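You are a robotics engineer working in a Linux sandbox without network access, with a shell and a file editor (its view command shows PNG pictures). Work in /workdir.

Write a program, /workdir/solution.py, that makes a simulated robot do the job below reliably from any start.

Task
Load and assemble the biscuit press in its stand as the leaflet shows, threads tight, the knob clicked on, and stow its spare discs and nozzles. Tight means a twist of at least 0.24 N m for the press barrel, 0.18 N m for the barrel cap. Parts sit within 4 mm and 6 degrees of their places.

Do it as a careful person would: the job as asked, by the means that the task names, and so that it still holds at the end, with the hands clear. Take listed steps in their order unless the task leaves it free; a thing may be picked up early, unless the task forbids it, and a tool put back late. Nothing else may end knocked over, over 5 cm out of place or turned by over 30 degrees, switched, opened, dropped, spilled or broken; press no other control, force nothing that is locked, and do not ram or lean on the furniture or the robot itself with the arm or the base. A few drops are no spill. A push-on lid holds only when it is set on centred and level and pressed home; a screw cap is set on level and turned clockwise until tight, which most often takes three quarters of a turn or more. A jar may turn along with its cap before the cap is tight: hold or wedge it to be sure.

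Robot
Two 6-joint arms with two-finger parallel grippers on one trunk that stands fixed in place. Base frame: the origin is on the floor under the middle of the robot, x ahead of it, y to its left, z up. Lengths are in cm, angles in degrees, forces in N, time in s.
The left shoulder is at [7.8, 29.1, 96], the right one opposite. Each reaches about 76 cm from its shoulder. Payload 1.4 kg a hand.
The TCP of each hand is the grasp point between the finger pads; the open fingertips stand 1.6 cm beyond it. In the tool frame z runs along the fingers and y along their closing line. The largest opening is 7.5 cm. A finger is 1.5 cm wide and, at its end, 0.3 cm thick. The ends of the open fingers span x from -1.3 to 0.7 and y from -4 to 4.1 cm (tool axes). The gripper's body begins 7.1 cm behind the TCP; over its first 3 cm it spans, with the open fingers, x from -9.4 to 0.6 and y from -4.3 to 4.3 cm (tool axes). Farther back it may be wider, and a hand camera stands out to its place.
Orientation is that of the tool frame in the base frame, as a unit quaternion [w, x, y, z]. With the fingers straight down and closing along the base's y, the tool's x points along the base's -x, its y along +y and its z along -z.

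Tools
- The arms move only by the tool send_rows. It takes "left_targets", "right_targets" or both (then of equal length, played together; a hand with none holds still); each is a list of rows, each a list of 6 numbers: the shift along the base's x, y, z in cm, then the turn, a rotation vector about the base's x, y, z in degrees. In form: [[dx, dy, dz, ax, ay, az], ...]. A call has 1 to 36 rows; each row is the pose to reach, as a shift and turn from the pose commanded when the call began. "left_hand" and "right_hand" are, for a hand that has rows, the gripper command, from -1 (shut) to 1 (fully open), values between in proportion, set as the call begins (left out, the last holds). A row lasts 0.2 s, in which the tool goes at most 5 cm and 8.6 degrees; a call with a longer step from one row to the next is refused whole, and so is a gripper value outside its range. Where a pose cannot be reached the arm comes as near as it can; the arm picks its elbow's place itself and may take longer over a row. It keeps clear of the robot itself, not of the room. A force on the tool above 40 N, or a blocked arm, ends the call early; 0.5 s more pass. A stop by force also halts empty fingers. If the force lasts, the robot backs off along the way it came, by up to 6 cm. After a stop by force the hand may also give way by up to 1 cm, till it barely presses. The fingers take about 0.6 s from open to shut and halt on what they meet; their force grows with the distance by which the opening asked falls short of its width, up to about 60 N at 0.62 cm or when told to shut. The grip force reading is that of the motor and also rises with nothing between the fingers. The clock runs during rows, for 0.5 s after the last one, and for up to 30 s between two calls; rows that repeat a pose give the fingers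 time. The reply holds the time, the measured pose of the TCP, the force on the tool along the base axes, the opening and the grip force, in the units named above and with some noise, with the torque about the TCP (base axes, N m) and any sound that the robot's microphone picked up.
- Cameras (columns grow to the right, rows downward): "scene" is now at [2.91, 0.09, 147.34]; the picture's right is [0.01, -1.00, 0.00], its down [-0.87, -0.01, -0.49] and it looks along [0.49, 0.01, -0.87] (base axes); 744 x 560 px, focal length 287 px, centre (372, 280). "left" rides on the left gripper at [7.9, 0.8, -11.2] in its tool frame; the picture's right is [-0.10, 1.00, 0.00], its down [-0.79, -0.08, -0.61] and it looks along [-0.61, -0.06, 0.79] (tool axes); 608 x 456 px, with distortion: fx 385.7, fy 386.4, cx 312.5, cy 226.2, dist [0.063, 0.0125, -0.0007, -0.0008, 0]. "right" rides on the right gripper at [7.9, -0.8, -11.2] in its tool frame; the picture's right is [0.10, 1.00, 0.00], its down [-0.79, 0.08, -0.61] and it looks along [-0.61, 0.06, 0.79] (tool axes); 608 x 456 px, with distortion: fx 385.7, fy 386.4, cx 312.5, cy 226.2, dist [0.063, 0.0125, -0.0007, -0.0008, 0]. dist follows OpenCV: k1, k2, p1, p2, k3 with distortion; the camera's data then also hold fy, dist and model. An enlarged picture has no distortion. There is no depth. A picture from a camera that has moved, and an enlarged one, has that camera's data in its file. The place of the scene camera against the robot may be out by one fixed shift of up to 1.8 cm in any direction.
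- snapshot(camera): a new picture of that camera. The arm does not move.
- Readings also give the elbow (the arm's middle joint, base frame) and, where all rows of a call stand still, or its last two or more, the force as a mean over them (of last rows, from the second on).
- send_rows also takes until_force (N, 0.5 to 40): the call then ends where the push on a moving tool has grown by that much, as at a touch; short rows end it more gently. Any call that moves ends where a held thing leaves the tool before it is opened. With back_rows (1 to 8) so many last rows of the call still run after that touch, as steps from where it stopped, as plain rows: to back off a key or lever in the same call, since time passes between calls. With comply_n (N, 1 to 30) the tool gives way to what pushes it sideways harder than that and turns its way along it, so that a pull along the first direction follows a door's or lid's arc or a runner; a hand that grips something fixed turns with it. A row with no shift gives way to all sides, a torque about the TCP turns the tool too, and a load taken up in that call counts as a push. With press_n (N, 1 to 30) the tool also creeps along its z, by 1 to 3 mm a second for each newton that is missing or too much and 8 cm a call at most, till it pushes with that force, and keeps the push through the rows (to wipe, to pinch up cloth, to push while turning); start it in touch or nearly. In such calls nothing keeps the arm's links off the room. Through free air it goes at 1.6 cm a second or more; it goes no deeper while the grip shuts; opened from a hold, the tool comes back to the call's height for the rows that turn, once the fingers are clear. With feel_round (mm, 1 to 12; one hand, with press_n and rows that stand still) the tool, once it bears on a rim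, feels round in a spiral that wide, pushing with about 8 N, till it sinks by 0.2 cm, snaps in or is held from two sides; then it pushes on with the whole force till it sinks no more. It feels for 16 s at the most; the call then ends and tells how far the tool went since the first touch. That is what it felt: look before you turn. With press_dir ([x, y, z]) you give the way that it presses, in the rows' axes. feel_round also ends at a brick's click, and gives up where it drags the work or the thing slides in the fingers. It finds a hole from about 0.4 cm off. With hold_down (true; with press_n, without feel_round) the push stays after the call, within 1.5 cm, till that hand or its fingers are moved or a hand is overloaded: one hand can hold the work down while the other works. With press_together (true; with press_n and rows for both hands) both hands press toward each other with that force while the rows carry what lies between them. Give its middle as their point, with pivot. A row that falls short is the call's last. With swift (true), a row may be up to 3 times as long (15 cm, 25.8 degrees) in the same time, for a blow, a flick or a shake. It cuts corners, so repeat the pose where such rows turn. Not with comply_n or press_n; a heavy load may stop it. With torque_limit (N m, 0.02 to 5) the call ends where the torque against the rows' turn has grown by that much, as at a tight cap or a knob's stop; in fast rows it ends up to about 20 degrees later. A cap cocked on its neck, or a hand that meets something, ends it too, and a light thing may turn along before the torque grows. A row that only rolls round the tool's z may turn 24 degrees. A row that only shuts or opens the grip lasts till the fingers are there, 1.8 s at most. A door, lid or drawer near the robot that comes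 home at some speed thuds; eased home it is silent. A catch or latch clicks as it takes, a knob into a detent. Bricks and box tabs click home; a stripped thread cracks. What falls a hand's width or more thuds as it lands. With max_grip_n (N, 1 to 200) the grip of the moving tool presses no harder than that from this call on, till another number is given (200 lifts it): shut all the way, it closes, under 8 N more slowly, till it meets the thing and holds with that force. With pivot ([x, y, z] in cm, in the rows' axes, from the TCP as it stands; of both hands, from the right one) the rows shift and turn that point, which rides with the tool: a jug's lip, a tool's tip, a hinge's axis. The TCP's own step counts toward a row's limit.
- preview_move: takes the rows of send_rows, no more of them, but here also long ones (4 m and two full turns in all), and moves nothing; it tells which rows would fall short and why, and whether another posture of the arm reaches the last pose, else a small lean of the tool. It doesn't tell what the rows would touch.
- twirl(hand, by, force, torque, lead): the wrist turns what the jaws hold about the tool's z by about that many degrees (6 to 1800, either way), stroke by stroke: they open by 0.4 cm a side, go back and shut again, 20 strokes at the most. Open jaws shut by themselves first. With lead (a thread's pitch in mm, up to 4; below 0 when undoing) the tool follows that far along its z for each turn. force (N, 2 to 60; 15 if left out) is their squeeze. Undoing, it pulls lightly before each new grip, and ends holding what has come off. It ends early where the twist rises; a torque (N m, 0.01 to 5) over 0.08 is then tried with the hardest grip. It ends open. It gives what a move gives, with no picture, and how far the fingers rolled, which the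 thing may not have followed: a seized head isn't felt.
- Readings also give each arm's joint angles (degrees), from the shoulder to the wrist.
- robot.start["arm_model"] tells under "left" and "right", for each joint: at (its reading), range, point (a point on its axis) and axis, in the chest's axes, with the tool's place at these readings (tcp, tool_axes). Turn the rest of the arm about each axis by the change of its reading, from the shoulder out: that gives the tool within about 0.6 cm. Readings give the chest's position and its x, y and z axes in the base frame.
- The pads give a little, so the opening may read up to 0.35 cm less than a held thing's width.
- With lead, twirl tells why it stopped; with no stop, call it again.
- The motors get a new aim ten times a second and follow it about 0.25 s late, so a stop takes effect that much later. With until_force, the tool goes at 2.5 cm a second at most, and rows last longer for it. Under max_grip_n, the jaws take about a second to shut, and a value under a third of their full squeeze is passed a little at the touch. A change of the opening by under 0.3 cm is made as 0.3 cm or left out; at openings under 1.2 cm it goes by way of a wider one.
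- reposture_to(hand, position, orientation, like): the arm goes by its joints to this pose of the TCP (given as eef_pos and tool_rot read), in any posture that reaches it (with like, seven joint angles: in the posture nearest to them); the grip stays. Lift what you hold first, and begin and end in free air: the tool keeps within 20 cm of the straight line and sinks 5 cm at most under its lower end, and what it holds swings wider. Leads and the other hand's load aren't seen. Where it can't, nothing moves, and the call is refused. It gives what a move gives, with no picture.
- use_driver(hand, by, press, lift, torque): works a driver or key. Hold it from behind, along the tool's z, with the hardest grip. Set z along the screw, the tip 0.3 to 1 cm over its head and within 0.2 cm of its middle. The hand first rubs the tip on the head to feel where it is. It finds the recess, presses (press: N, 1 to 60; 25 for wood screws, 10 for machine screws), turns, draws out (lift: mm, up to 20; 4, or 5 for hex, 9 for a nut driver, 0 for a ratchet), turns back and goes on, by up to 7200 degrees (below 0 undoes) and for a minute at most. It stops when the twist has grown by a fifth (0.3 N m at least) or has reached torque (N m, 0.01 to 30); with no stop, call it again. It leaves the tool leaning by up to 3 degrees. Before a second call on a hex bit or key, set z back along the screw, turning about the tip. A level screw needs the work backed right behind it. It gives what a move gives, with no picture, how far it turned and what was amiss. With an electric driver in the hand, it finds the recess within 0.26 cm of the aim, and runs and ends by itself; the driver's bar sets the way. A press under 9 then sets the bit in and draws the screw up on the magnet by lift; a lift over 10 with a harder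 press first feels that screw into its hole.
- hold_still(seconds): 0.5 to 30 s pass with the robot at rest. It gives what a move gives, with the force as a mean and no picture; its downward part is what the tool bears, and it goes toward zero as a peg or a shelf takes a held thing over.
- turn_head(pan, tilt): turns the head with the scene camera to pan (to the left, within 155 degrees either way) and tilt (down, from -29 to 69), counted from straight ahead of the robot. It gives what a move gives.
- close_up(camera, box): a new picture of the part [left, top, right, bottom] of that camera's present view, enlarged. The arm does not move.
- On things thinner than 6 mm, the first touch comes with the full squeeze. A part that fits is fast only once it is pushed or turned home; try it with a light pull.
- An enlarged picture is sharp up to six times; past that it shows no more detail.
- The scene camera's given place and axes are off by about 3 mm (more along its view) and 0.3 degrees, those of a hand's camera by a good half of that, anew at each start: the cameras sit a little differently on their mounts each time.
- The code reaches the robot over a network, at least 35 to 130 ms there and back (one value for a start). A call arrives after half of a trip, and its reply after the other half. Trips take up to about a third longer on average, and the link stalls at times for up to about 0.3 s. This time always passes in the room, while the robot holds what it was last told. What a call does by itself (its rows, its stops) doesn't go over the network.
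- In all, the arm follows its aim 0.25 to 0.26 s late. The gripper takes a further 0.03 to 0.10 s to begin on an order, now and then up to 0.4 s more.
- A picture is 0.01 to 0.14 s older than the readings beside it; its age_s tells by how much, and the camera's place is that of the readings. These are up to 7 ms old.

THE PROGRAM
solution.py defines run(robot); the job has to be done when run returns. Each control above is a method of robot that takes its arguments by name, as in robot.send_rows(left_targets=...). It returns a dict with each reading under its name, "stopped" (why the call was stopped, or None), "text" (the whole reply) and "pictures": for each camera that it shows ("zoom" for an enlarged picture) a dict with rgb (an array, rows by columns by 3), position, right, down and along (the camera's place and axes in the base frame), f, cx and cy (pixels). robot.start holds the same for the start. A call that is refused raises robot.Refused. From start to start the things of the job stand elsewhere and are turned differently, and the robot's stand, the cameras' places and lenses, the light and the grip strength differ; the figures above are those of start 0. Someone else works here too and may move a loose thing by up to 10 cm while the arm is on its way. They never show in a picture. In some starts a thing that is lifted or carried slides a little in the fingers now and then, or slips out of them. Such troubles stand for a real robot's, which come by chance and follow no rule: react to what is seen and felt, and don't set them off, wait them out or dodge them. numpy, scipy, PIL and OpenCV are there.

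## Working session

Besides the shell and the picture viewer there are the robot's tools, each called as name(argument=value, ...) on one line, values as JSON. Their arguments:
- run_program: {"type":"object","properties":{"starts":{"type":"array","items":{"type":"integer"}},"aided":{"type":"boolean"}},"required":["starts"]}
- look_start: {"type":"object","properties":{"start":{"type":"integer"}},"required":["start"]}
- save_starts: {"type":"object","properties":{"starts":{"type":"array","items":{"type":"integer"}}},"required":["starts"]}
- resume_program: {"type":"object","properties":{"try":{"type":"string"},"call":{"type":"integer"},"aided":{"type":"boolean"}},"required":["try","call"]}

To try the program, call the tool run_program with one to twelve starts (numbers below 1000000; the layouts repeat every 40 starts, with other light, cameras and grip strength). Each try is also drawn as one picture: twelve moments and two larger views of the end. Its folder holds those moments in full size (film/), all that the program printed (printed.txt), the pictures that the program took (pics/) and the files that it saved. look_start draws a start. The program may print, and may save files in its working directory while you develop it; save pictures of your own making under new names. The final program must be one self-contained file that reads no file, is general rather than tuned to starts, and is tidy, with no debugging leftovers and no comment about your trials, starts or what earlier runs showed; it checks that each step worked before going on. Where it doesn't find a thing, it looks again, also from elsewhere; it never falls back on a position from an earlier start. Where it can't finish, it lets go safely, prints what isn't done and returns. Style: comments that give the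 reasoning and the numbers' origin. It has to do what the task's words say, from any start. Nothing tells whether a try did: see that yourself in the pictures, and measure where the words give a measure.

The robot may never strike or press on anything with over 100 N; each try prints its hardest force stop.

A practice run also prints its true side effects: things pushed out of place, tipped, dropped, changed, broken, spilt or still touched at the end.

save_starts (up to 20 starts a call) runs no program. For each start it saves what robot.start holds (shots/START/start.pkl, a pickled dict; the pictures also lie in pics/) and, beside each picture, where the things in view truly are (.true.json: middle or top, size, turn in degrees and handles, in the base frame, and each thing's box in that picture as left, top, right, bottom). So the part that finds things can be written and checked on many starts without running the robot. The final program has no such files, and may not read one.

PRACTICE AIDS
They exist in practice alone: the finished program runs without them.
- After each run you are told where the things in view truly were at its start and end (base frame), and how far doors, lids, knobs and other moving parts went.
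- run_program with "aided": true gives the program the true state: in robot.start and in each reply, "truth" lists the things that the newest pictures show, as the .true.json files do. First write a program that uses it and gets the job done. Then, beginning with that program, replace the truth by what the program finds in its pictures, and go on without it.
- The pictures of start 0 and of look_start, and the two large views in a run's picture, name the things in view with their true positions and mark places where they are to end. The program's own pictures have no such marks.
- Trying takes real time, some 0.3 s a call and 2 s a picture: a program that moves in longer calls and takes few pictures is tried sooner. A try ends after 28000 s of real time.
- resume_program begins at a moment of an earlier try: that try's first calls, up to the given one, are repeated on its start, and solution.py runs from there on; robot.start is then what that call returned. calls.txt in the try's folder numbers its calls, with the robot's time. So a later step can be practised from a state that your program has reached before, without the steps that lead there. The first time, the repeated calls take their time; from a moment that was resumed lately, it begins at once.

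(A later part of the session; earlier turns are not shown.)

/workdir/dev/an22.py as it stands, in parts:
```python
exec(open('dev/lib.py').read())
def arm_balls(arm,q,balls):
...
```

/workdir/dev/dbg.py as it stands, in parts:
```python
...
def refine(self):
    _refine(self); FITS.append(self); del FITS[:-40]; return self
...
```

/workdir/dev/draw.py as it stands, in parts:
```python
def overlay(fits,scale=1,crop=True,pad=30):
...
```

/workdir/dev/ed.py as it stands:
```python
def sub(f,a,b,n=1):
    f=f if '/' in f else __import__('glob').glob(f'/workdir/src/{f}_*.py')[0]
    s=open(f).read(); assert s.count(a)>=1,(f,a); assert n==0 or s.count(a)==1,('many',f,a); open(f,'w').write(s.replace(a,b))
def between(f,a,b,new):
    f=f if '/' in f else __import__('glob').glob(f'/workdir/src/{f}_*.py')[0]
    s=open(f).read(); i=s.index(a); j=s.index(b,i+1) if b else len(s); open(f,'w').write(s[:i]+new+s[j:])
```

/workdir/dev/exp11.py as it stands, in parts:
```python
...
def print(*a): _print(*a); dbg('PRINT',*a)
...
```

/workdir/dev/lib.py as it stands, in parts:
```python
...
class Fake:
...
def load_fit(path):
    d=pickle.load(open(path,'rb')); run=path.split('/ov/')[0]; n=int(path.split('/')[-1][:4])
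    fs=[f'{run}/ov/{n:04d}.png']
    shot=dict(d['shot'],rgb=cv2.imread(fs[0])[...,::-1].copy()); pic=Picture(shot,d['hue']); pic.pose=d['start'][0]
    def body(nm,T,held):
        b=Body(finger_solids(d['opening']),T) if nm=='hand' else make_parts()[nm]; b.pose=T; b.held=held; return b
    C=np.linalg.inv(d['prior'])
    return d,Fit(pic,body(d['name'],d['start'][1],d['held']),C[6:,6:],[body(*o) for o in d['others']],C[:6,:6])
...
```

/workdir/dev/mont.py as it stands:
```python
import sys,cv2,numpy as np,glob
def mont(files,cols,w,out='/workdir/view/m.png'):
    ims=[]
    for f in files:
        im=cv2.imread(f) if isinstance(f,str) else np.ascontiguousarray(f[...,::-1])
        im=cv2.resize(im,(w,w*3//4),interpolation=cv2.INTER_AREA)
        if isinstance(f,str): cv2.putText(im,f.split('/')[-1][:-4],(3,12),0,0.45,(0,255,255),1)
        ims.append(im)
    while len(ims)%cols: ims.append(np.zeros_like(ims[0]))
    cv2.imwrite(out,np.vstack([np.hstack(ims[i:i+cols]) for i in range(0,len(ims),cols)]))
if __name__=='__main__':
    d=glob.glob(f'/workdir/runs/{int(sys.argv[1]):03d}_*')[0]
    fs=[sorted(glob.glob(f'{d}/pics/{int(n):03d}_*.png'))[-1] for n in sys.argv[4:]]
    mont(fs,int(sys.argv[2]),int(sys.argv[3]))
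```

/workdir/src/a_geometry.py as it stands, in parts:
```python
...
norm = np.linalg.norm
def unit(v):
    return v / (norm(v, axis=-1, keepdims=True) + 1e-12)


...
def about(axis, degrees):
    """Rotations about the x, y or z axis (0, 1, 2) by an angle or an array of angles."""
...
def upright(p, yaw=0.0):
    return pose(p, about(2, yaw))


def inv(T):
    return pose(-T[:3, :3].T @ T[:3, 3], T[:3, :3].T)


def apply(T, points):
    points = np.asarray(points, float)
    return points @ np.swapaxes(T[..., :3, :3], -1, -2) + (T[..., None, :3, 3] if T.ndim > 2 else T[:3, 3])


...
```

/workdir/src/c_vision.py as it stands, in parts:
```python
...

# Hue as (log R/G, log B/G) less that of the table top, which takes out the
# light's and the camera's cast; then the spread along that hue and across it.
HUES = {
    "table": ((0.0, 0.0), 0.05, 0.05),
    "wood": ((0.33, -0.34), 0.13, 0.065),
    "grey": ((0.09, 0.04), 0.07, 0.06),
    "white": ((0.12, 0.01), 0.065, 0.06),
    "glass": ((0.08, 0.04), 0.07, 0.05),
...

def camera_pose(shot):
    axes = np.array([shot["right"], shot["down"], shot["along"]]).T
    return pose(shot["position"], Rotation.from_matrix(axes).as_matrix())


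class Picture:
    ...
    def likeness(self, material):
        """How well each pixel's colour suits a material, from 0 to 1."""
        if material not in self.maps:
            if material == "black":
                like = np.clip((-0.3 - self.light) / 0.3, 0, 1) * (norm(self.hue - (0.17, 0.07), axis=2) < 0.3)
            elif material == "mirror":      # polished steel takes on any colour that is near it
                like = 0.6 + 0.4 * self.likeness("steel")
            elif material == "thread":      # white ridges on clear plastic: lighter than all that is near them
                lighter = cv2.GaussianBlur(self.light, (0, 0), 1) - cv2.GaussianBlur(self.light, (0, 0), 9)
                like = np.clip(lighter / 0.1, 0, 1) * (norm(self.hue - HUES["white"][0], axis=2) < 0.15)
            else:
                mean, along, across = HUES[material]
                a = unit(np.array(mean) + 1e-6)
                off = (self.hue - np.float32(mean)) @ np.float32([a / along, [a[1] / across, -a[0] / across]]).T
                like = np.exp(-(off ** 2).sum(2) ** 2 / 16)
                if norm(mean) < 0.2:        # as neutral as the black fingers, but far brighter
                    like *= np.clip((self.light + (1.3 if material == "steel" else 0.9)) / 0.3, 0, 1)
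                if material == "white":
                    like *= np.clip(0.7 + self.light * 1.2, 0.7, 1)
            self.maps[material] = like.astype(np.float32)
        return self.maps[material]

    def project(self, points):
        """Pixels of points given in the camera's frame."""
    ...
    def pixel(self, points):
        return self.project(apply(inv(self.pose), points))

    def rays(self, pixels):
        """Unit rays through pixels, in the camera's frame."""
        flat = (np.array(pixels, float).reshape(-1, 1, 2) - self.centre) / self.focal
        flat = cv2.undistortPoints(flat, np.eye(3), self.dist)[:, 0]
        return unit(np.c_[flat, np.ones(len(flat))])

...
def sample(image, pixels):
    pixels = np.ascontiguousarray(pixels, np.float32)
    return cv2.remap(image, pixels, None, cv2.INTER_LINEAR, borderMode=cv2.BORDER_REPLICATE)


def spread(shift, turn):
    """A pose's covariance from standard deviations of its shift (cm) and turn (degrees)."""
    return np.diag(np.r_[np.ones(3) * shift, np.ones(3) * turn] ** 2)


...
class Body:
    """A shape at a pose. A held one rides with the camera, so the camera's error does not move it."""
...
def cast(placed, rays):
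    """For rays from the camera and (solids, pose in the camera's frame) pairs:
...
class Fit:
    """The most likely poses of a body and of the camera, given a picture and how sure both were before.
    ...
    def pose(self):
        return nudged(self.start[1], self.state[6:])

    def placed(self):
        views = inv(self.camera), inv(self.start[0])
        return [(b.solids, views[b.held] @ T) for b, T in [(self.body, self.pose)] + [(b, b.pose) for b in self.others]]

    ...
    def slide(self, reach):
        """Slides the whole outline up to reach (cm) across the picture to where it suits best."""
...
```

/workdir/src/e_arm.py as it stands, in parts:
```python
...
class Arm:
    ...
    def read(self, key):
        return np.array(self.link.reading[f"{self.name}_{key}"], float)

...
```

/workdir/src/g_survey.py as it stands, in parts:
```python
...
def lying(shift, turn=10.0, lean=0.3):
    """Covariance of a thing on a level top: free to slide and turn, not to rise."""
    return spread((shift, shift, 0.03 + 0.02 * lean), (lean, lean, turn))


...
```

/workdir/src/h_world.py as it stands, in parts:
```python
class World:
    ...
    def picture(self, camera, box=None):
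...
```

View /workdir/view/m.png

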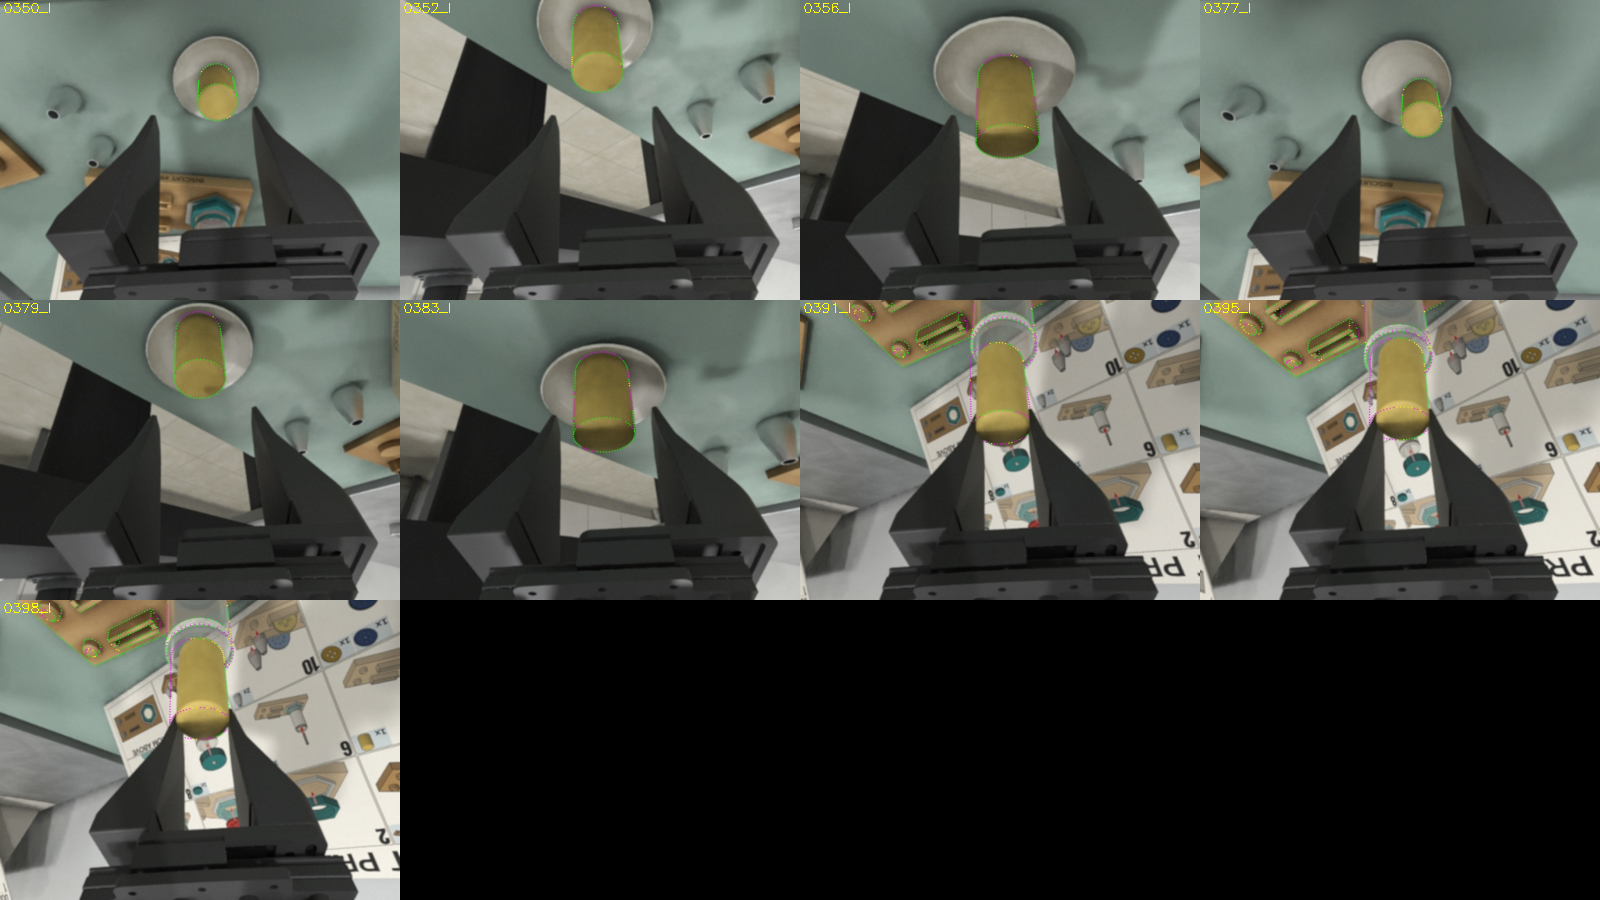

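```bash
cd /workdir && for r in 19 20 21 22 23; do echo == $r; grep -h -i -e 'red' runs/0${r}_*/dbg.txt | cut -c1-170 | tail -4; ls runs/0${r}_*/ov | tail -3; done; grep -c . runs/031*/calls.txt; sed -n '135,165p' runs/031*/calls.txt | cut -c1-100; grep settle runs/03[01]*/dbg.txt | awk '{print $3}' | sort | uniq -c
```

```text
== 19
0238.png
0238_0.pkl
0238_l.jpg
== 20
[257] TEXT send_rows stopped in row 6 (left hand): the arm was blocked; the commanded pose is now the measured one ["left joints allow a turn about the tool's z of: [190.
== 21
== 22
0238.png
0238_0.pkl
0238_l.jpg
== 23
[65]   sight_load red disc True sc 0.48 seen 19 cam [-0.  0. -0. -0. -0. -0.] body [ 0.06 -0.03  0.09 -0.1  -0.67  0.03]
[84]   sight red disc True sc 0.22 seen 7 cam [-0.03 -0.01  0.   -0.    0.    0.02] body [ 0.25  0.08 -0.08  0.87  0.23 -0.02]
[84] SEAT red disc [-5.84  0.27  2.52] 0.8966110984780029 n disc[43.7, 3.8, 76.3]y63t21 n disc[44.4, -25.3, 76.4]y-87t93 n disc[40.1, -25.5, 76.4]y-87t93
[84] SAVED red disc
0332.png
0332_0.pkl
0332_l.jpg
532
135 256.6 s send_rows
136 259.1 s send_rows
137 259.2 s snapshot
138 260.6 s send_rows
139 266.4 s send_rows
140 266.5 s snapshot
141 268.3 s send_rows
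142 269.9 s send_rows
143 272.0 s send_rows
144 272.1 s snapshot
145 273.8 s send_rows
146 275.4 s send_rows
147 276.9 s send_rows
148 278.5 s send_rows
149 280.9 s send_rows
150 282.4 s send_rows
151 284.0 s send_rows
152 285.5 s send_rows
153 287.1 s send_rows
154 288.6 s send_rows
155 290.3 s send_rows
156 291.9 s send_rows
157 293.4 s send_rows
158 295.0 s send_rows
159 296.5 s send_rows
160 298.1 s send_rows
161 299.7 s send_rows
162 301.0 s send_rows
163 303.2 s send_rows
164 309.4 s send_rows
165 309.4 s snapshot
      1 0
     10 1
      8 2
      8 3
      3 4
      2 5
      2 6
      5 7
```

```bash
cd /workdir && cat > dev/an23.py <<'E'
exec(open('dev/lib.py').read())
import matplotlib; matplotlib.use('Agg'); import matplotlib.pyplot as plt
D={}
for p in sorted(glob.glob('/workdir/runs/0[23][0-9]_*/ov/*.pkl')):
    if int(p.split('/')[3][:3]) not in (23,24,26,28,30,31): continue
    try: d,f=load_fit(p)
    except Exception as e: continue
    if d['score']<0.25 or (d['name']=='stand' and np.random.rand()<0.8): continue
    f.state=d['state']; pl=f.placed(); pic=f.picture
    px=pic.project(apply(pl[0][1],f.body.corners)); lo,hi=np.clip([px.min(0),px.max(0)],0,pic.size-1)
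    g=np.stack(np.meshgrid(*np.linspace(lo,hi,14).T),-1).reshape(-1,2)
    ok=None
    for o in ((0,0),(4,0),(-4,0),(0,4),(0,-4)):
        _,own,mat,_=cast(pl,pic.rays(g+o))
        if ok is None: m0=mat; ok=own==0
        ok&=(own==0)&(mat==m0)
    i=g[ok].round().astype(int)
    for m,h,l in zip(m0[ok],pic.hue[i[:,1],i[:,0]],pic.light[i[:,1],i[:,0]]): D.setdefault(m,[]).append((*h,l))
fig,ax=plt.subplots(2,4,figsize=(16,8))
for a,m in zip(ax.flat,['teal','red','dough','yellow','blue','white','wood','glass']):
    if m not in D: continue
    x=np.array(D[m]); s=a.scatter(x[:,0],x[:,1],c=x[:,2],s=4,cmap='jet',vmin=-2,vmax=0.5); a.set_title(m); a.axhline(0,c='k',lw=.3); a.axvline(0,c='k',lw=.3)
    mean,al,ac=HUES[m]; u=unit(np.array(mean)); t=np.linspace(0,6.3,50)[:,None]
    e=np.array(mean)+1.8*(al*np.cos(t)*u+ac*np.sin(t)*u[::-1]*(1,-1)); a.plot(*e.T,'k'); a.set_aspect('equal')
plt.colorbar(s); plt.tight_layout(); plt.savefig('view/m.png',dpi=90)
E
python3 dev/an23.py
```

```text
Traceback (most recent call last):
  File "/workdir/dev/an23.py", line 2, in <module>
    import matplotlib; matplotlib.use('Agg'); import matplotlib.pyplot as plt
    ^^^^^^^^^^^^^^^^^
ModuleNotFoundError: No module named 'matplotlib'
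```

View /workdir/view/m.png

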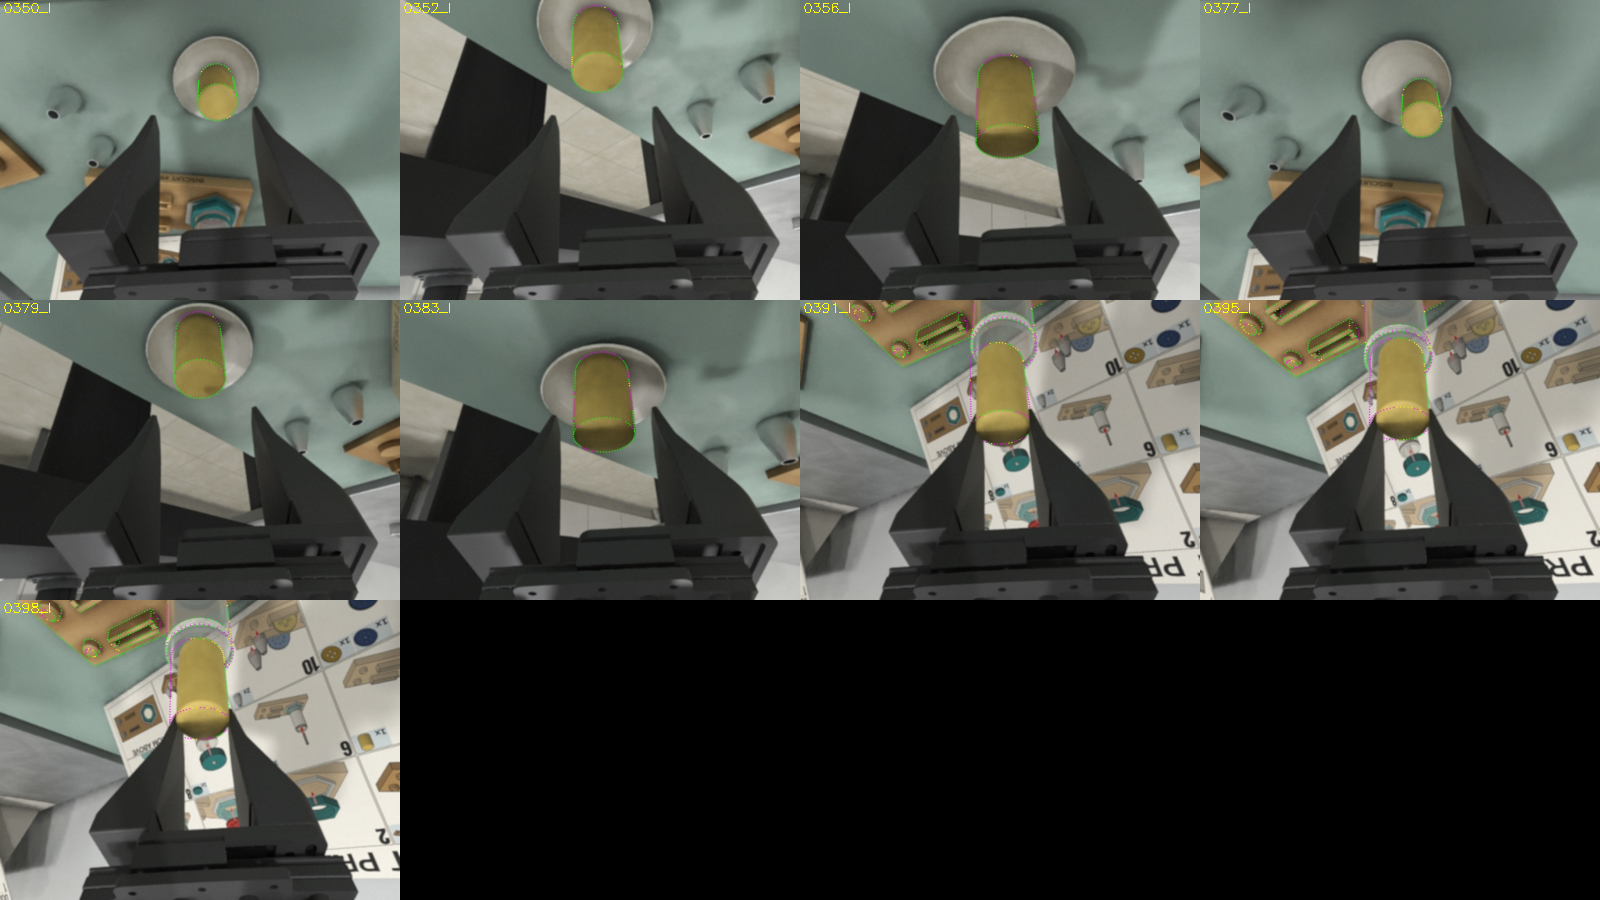

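```bash
cd /workdir && python3 - <<'E'
s=open('dev/an23.py').read()
s=s.replace("import matplotlib; matplotlib.use('Agg'); import matplotlib.pyplot as plt\n","")
s=s[:s.index("fig,ax")]+'''pickle.dump(D,open('dev/hues.pkl','wb'))
tiles=[]
for m in ['teal','red','dough','yellow','blue','white','wood','glass']:
    im=np.full((360,360,3),255,np.uint8); x=np.array(D.get(m,[[0,0,0]])); mean,al,ac=HUES[m]; k=110/max(norm(mean),0.2)*0.9
    P=lambda h:(int(180+k*(h[0]-mean[0]*0.9)),int(180-k*(h[1]-mean[1]*0.9)))
    col=cv2.applyColorMap(np.clip((x[:,2]+2)/2.5*255,0,255).astype(np.uint8)[:,None],cv2.COLORMAP_JET)[:,0]
    for h,c in zip(x,col): cv2.circle(im,P(h),1,tuple(map(int,c)),-1)
    u=unit(np.array(mean)); t=np.linspace(0,6.3,50)[:,None]
    e=np.array(mean)+1.8*(al*np.cos(t)*u+ac*np.sin(t)*u[::-1]*(1,-1)); cv2.polylines(im,[np.array([P(h) for h in e])],True,(0,0,0)); cv2.drawMarker(im,P((0,0)),(0,0,0))
    cv2.putText(im,f'{m} {360/k:.2f} wide',(5,15),0,0.5,(0,0,0)); tiles.append(im)
cv2.imwrite('view/m.png',np.vstack([np.hstack(tiles[:4]),np.hstack(tiles[4:])]))
'''
open('dev/an23.py','w').write(s)
E
python3 dev/an23.py
```

```text
(no output)
```

View /workdir/view/m.png

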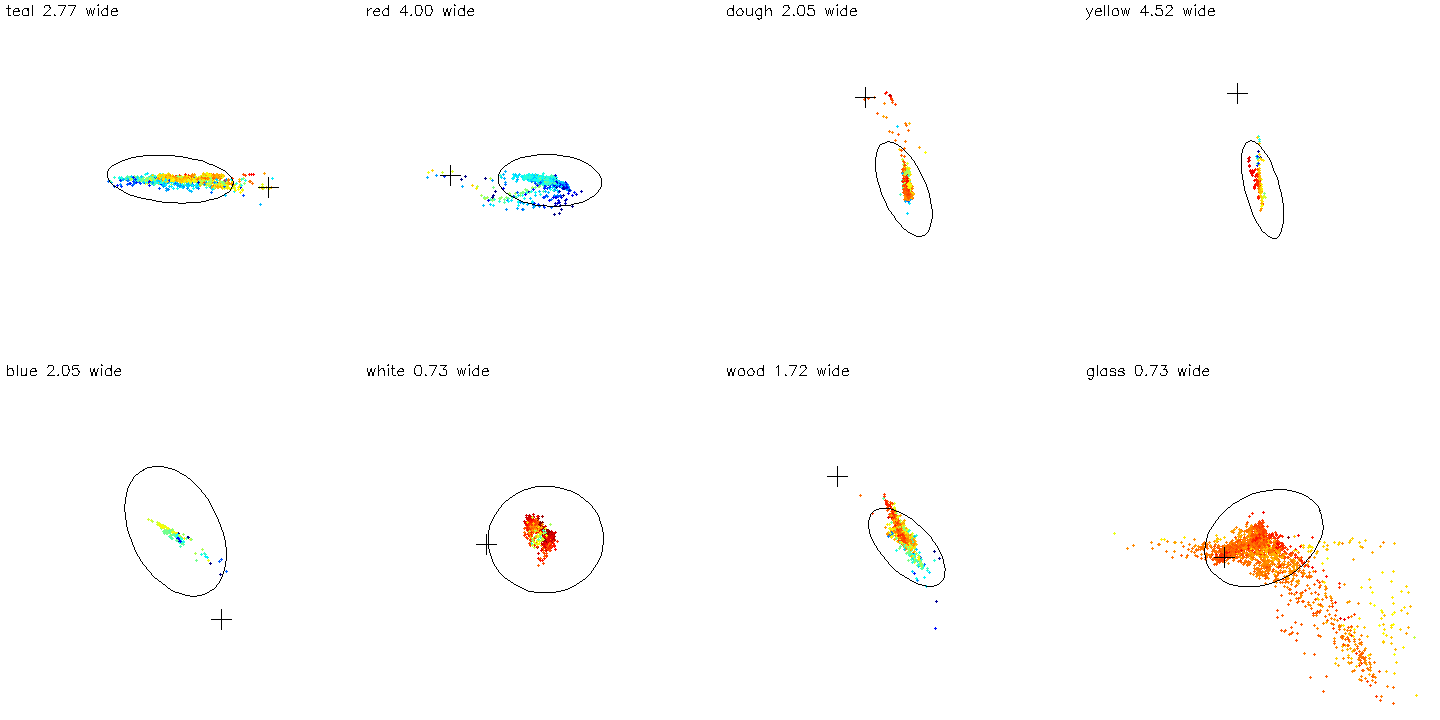

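```bash
cd /workdir && cat > dev/an24.py <<'E'
exec(open('dev/lib.py').read())
runs=[int(a) for a in sys.argv[1:]] or [23,24,26,28,30,31]
R={}; rng=np.random.default_rng(0)
for p in sorted(glob.glob('/workdir/runs/*/ov/*.pkl')):
    if int(p.split('/')[3][:3]) not in runs: continue
    d=pickle.load(open(p,'rb'))
    if d['name']=='stand' and rng.random()<0.85: continue
    try: d,f=load_fit(p)
    except Exception as e: continue
    f.state=d['state'].copy(); f.refine(); k=d['name']+('*' if d['held'] else '')
    r=R.setdefault(k,([],[])); r[0].append(f.score)
    if not d['held'] and d['name']!='stand':
        for _ in range(2):
            b=Body(f.body.solids,pose(about(2,rng.uniform(0,360))@X*rng.uniform(5,9))@f.pose); f.picture.pose=f.camera
            g=Fit(f.picture,b,lying(1,8),[o for o in f.others if o.held],spread(.2,.3)).slide(2.5).refine()
            if norm((g.pose-f.pose)[:3,3])>1.5 and g.seen>min(2*f.body.radius,8): r[1].append(g.score)
for k,(a,b) in R.items(): print(f'{k:15s} n{len(a):3d} pos',np.percentile(a,[0,10,50]),'neg',np.percentile(b or [0],[50,90,100]))
E
time python3 dev/an24.py
python3 - <<'E'
exec(open('/workdir/dev/ed.py').read())
between('c',"# Hue as","def camera_pose",'''# Hue as (log R/G, log B/G) less that of the table top, which takes out the light's and the
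# camera's cast; then the spread toward grey, where glare and shade move it, and across that.
GREY = (0.11, 0.03)
HUES = {
    "table": ((0.0, 0.0), 0.05, 0.05),
    "wood": ((0.32, -0.32), 0.145, 0.06),
    "grey": ((0.09, 0.04), 0.07, 0.06),
    "white": ((0.12, 0.01), 0.06, 0.06),
    "glass": ((0.08, 0.04), 0.07, 0.05),
    "steel": ((0.02, 0.0), 0.13, 0.10),
    "teal": ((-0.78, 0.06), 0.33, 0.09),
    "red": ((1.05, -0.1), 0.38, 0.18),
    "dough": ((0.23, -0.5), 0.15, 0.065),
    "yellow": ((0.27, -1.15), 0.35, 0.12),
    "blue": ((-0.26, 0.48), 0.24, 0.11),
}


''')
sub('c',"a = unit(np.array(mean) + 1e-6)","a = unit(np.subtract(mean, GREY))")
sub('c','''                if material == "white":''','''                else:                       # deep shade has no hue to go by
                    like = np.maximum(like, 0.5 * np.clip((-1.1 - self.light) / 0.4, 0, 1))
                if material == "white":''')
E
python3 dev/an24.py
```

```text
ring            n 15 pos [0.22 0.31 0.51] neg [0.02 0.05 0.17]
ring*           n  4 pos [0.41 0.41 0.48] neg [0. 0. 0.]
stand           n 14 pos [0.5  0.52 0.71] neg [0. 0. 0.]
red disc        n  7 pos [0.25 0.26 0.55] neg [0.02 0.08 0.09]
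red disc*       n  4 pos [0.48 0.52 0.63] neg [0. 0. 0.]
barrel          n 35 pos [0.11 0.12 0.38] neg [0.07 0.14 0.21]
barrel*         n  7 pos [0.29 0.3  0.32] neg [0. 0. 0.]
dough           n 11 pos [0.31 0.49 0.68] neg [0.01 0.06 0.15]
dough*          n  5 pos [0.12 0.18 0.31] neg [0. 0. 0.]
plunger         n 12 pos [0.   0.   0.15] neg [0.12 0.32 0.61]
plunger*        n  2 pos [0.69 0.69 0.7 ] neg [0. 0. 0.]
cap             n  9 pos [0.01 0.2  0.72] neg [0.01 0.08 0.12]
cap*            n  5 pos [0.67 0.68 0.72] neg [0. 0. 0.]
knob            n  5 pos [0.03 0.22 0.52] neg [0.08 0.12 0.16]
knob*           n  4 pos [0.32 0.32 0.34] neg [0. 0. 0.]
blue disc       n  3 pos [0.25 0.25 0.27] neg [0.01 0.02 0.03]
blue disc*      n  2 pos [0.38 0.38 0.39] neg [0. 0. 0.]
yellow disc     n  3 pos [0.26 0.29 0.44] neg [0.01 0.01 0.01]
yellow disc*    n  2 pos [0.35 0.35 0.37] neg [0. 0. 0.]
first nozzle    n  2 pos [0.61 0.62 0.65] neg [0.14 0.14 0.14]
first nozzle*   n  2 pos [0.53 0.53 0.54] neg [0. 0. 0.]
ring            n 15 pos [0.35 0.39 0.54] neg [0.03 0.07 0.16]
ring*           n  4 pos [0.47 0.48 0.55] neg [0. 0. 0.]
stand           n 14 pos [0.63 0.66 0.75] neg [0. 0. 0.]
red disc        n  7 pos [0.32 0.39 0.54] neg [0.04 0.07 0.1 ]
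red disc*       n  4 pos [0.63 0.64 0.67] neg [0. 0. 0.]
barrel          n 35 pos [0.11 0.13 0.4 ] neg [0.07 0.13 0.23]
barrel*         n  7 pos [0.32 0.32 0.33] neg [0. 0. 0.]
dough           n 11 pos [0.33 0.53 0.74] neg [0.02 0.06 0.17]
dough*          n  5 pos [0.12 0.2  0.35] neg [0. 0. 0.]
plunger         n 12 pos [0.   0.   0.17] neg [0.13 0.49 0.62]
plunger*        n  2 pos [0.71 0.71 0.71] neg [0. 0. 0.]
cap             n  9 pos [0.02 0.31 0.68] neg [0.02 0.1  0.13]
cap*            n  5 pos [0.68 0.69 0.72] neg [0. 0. 0.]
knob            n  5 pos [0.02 0.23 0.55] neg [0.08 0.13 0.18]
knob*           n  4 pos [0.35 0.35 0.36] neg [0. 0. 0.]
blue disc       n  3 pos [0.42 0.43 0.44] neg [0.02 0.02 0.02]
blue disc*      n  2 pos [0.46 0.46 0.48] neg [0. 0. 0.]
yellow disc     n  3 pos [0.37 0.4  0.49] neg [0.01 0.03 0.04]
yellow disc*    n  2 pos [0.42 0.42 0.45] neg [0. 0. 0.]
first nozzle    n  2 pos [0.62 0.63 0.65] neg [0.16 0.16 0.16]
first nozzle*   n  2 pos [0.52 0.52 0.53] neg [0. 0. 0.]
real	0m20.382s
user	0m19.158s
sys	0m1.529s
```

```bash
cd /workdir && cat dev/draw.py; cat > dev/an25.py <<'E'
exec(open('dev/lib.py').read())
name=sys.argv[1]; runs=[int(a) for a in sys.argv[2:]]; ims=[]
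for p in sorted(glob.glob('/workdir/runs/*/ov/*.pkl')):
    if int(p.split('/')[3][:3]) not in runs: continue
    d=pickle.load(open(p,'rb'))
    if not any(n in d['name'] for n in name.split(',')): continue
    d,f=load_fit(p); f.state=d['state'].copy(); f.refine()
    im=np.ascontiguousarray(overlay([f],2,pad=25)); im=cv2.resize(im,None,fx=260/max(im.shape),fy=260/max(im.shape)); cv2.putText(im,f"{p.split('/')[3][:3]}/{p.split('/')[-1][:4]} {f.score:.2f} {f.seen:.0f}",(2,im.shape[0]-5),0,0.45,(255,255,0)); ims.append(im)
mont(ims[:24],6,260)
E
python3 dev/an25.py plunger,knob 24 26
```

```text
def overlay(fits,scale=1,crop=True,pad=30):
    pic=fits[0].picture
    im=cv2.resize(np.asarray(pic.shot['rgb'],np.uint8),None,fx=scale,fy=scale,interpolation=cv2.INTER_CUBIC); allp=[]
    for f in fits:
        o=Outline(pic,f.placed())
        if not len(o.points): continue
        off,mer=o.candidates(pic,3); ok=(mer*(abs(off)<1.3)).max(1)
        for p,k in zip(o.pixels,ok):
            cv2.circle(im,tuple(int(v) for v in np.round(((p+.5)*scale-.5)*8)),6,(0,255,0) if k>0.5 else (255,255,0) if k>0.15 else (255,0,255),-1,cv2.LINE_AA,3)
        allp.append(o.pixels)
    if crop and allp:
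        P=np.vstack(allp);c=(P.min(0)+P.max(0))/2;w=max(np.ptp(P[:,0])/2+pad,(np.ptp(P[:,1])/2+pad)*4/3)
        im=cv2.getRectSubPix(im,(int(2*w*scale),int(1.5*w*scale)),tuple(float(v) for v in c*scale))
    return im
TRUE_NAMES={'press stand':['stand'],'six-sided end ring':['ring'],'chilled dough roll':['dough'],'plunger':['plunger'],'piping nozzle':['first nozzle','second nozzle'],'press barrel':['barrel'],'barrel cap':['cap'],'plunger knob':['knob'],'saucer':['saucer'],'drying block':['drying block'],'pattern disc':['red disc','blue disc','yellow disc']}
def truth_error(part,truth):
    c=[np.array(t['centre']) for t in truth if part.name in TRUE_NAMES.get(t['name'],[])]
    return min((part.middle-x for x in c),key=norm) if c else np.full(3,np.nan)
```

View /workdir/view/m.png

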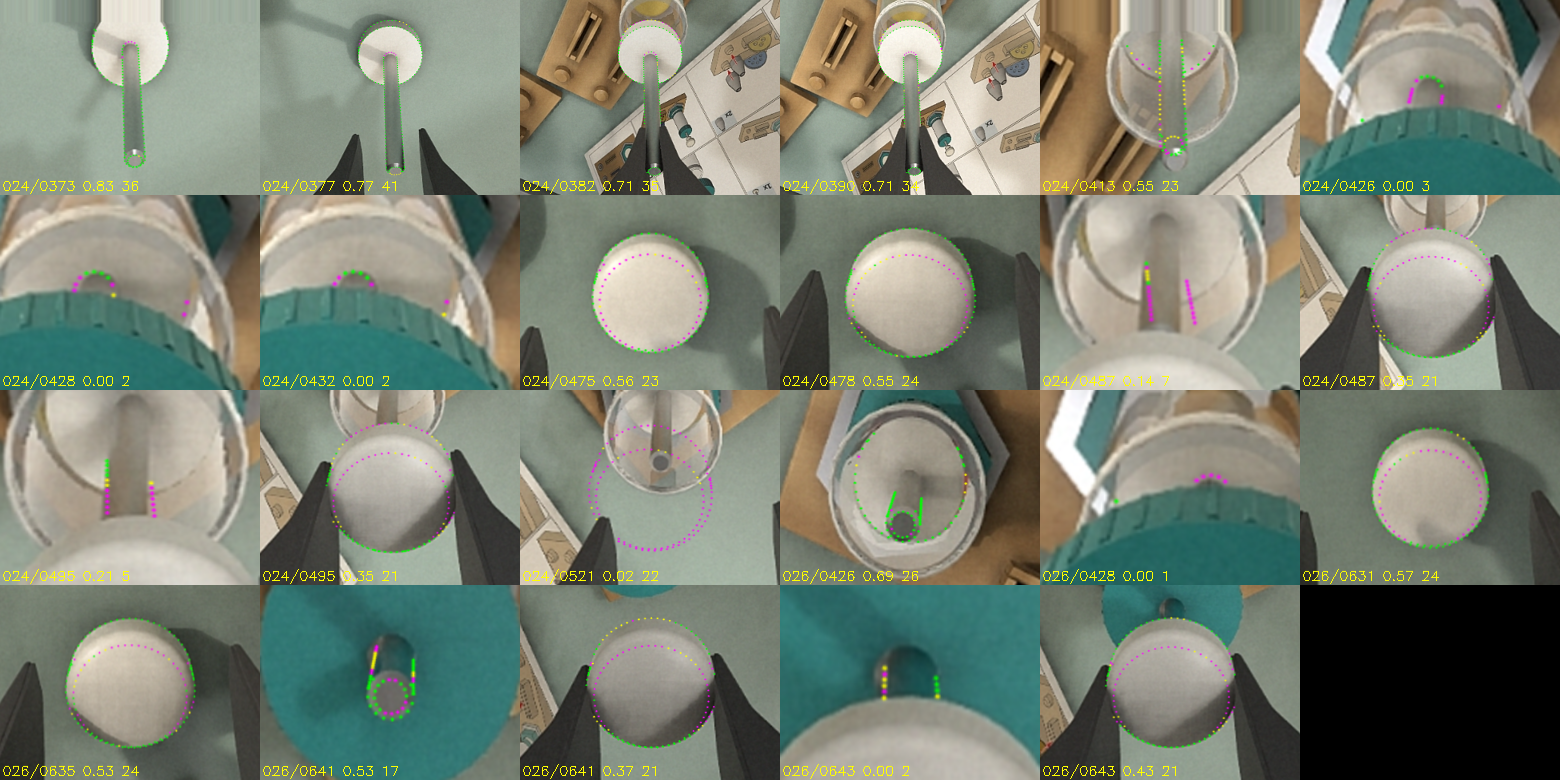

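```bash
cd /workdir && cat > dev/an26.py <<'E'
exec(open('dev/lib.py').read())
ims=[]
for p in sorted(glob.glob('/workdir/runs/*/ov/*.pkl')):
    d=pickle.load(open(p,'rb'))
    if d['name']!='red disc' or d['held'] or not any(o[0]=='ring' for o in d['others']): continue
    d,f=load_fit(p); pic=f.picture; seat=upright(d['start'][1][:3,3])
    hyp=[seat]+[seat@upright((0,0,0),a)@pose((0.2,0,0.7),about(1,-21))@pose(-0.2*Z) for a in range(0,360,45)]
    fs=[Fit(pic,Body(f.body.solids,T),spread(0.1,(2,2,2)if k==0 else(4,4,4)),f.others,spread(.03,.05)).slide(0.2).refine() for k,T in enumerate(hyp)]
    print(p[14:],np.array([g.score for g in fs]),np.array([g.seen for g in fs]).round(),[t for t in (d.get('truth') or []) if 'disc' in t['name']][:1])
    ims+=[overlay([fs[0]],2),overlay([max(fs[1:],key=lambda g:g.score)],2)]
mont(ims,4,300)
E
python3 dev/an26.py
```

```text
023_start9/ov/0084_1.pkl [0.37 0.58 0.58 0.42 0.32 0.18 0.2  0.14 0.53] [ 7. 16. 16. 11.  9. 10. 12. 11. 14.] []
030_start1/ov/0086_1.pkl [0.52 0.12 0.11 0.2  0.42 0.41 0.36 0.27 0.12] [ 6.  9.  8.  8. 10. 13. 12. 12. 12.] [{'name': 'pattern disc', 'centre': [50.5, 3.5, 75.8], 'size': [4.4, 4.4, 0.4], 'yaw': -103.0, 'tilt': 0, 'foot_top_z': [75.6, 76.0]}]
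```

View /workdir/view/m.png

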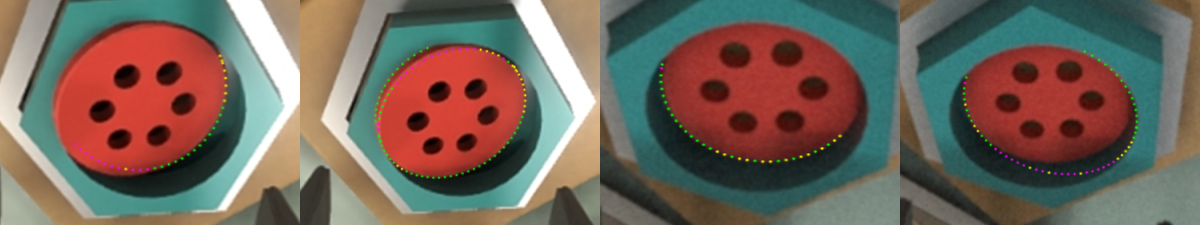

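```bash
cd /workdir && cat > dev/an26.py <<'E'
exec(open('dev/lib.py').read())
def misfit(picture, part, poses, others):
    corners = picture.pixel(np.vstack([apply(T, part.corners) for T in poses]))
    grid = np.stack(np.meshgrid(*np.linspace(corners.min(0), corners.max(0), 50).T), -1)
    like, view = sample(picture.likeness(part.colour), grid).ravel(), inv(picture.pose)
    rest = [(b.solids, view @ b.pose) for b in others]
    shown = np.array([cast([(part.solids, view @ T)] + rest, picture.rays(grid))[1] == 0 for T in poses])
    return shown @ (like - 0.5) / like.sum()
for p in sorted(glob.glob('/workdir/runs/*/ov/*.pkl')):
    d=pickle.load(open(p,'rb'))
    if d['name']!='red disc' or d['held'] or not any(o[0]=='ring' for o in d['others']): continue
    d,f=load_fit(p); pic=f.picture; seat=upright(d['start'][1][:3,3])
    hyp=[seat]+[seat@upright((0,0,0),a)@pose((0.2,0,0.7),about(1,-21))@pose(-0.2*Z) for a in range(0,360,30)]
    t=time.time();print(p[14:],misfit(pic,f.body,hyp,f.others)*10,time.time()-t)
E
python3 dev/an26.py
```

```text
023_start9/ov/0084_1.pkl [4.11 4.16 4.44 4.46 4.32 4.2  3.98 3.81 3.64 3.57 3.6  3.69 3.84] 0.07199978828430176
030_start1/ov/0086_1.pkl [4.23 3.18 3.19 3.38 3.68 3.89 4.03 4.05 3.83 3.61 3.58 3.42 3.29] 0.07119441032409668
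```

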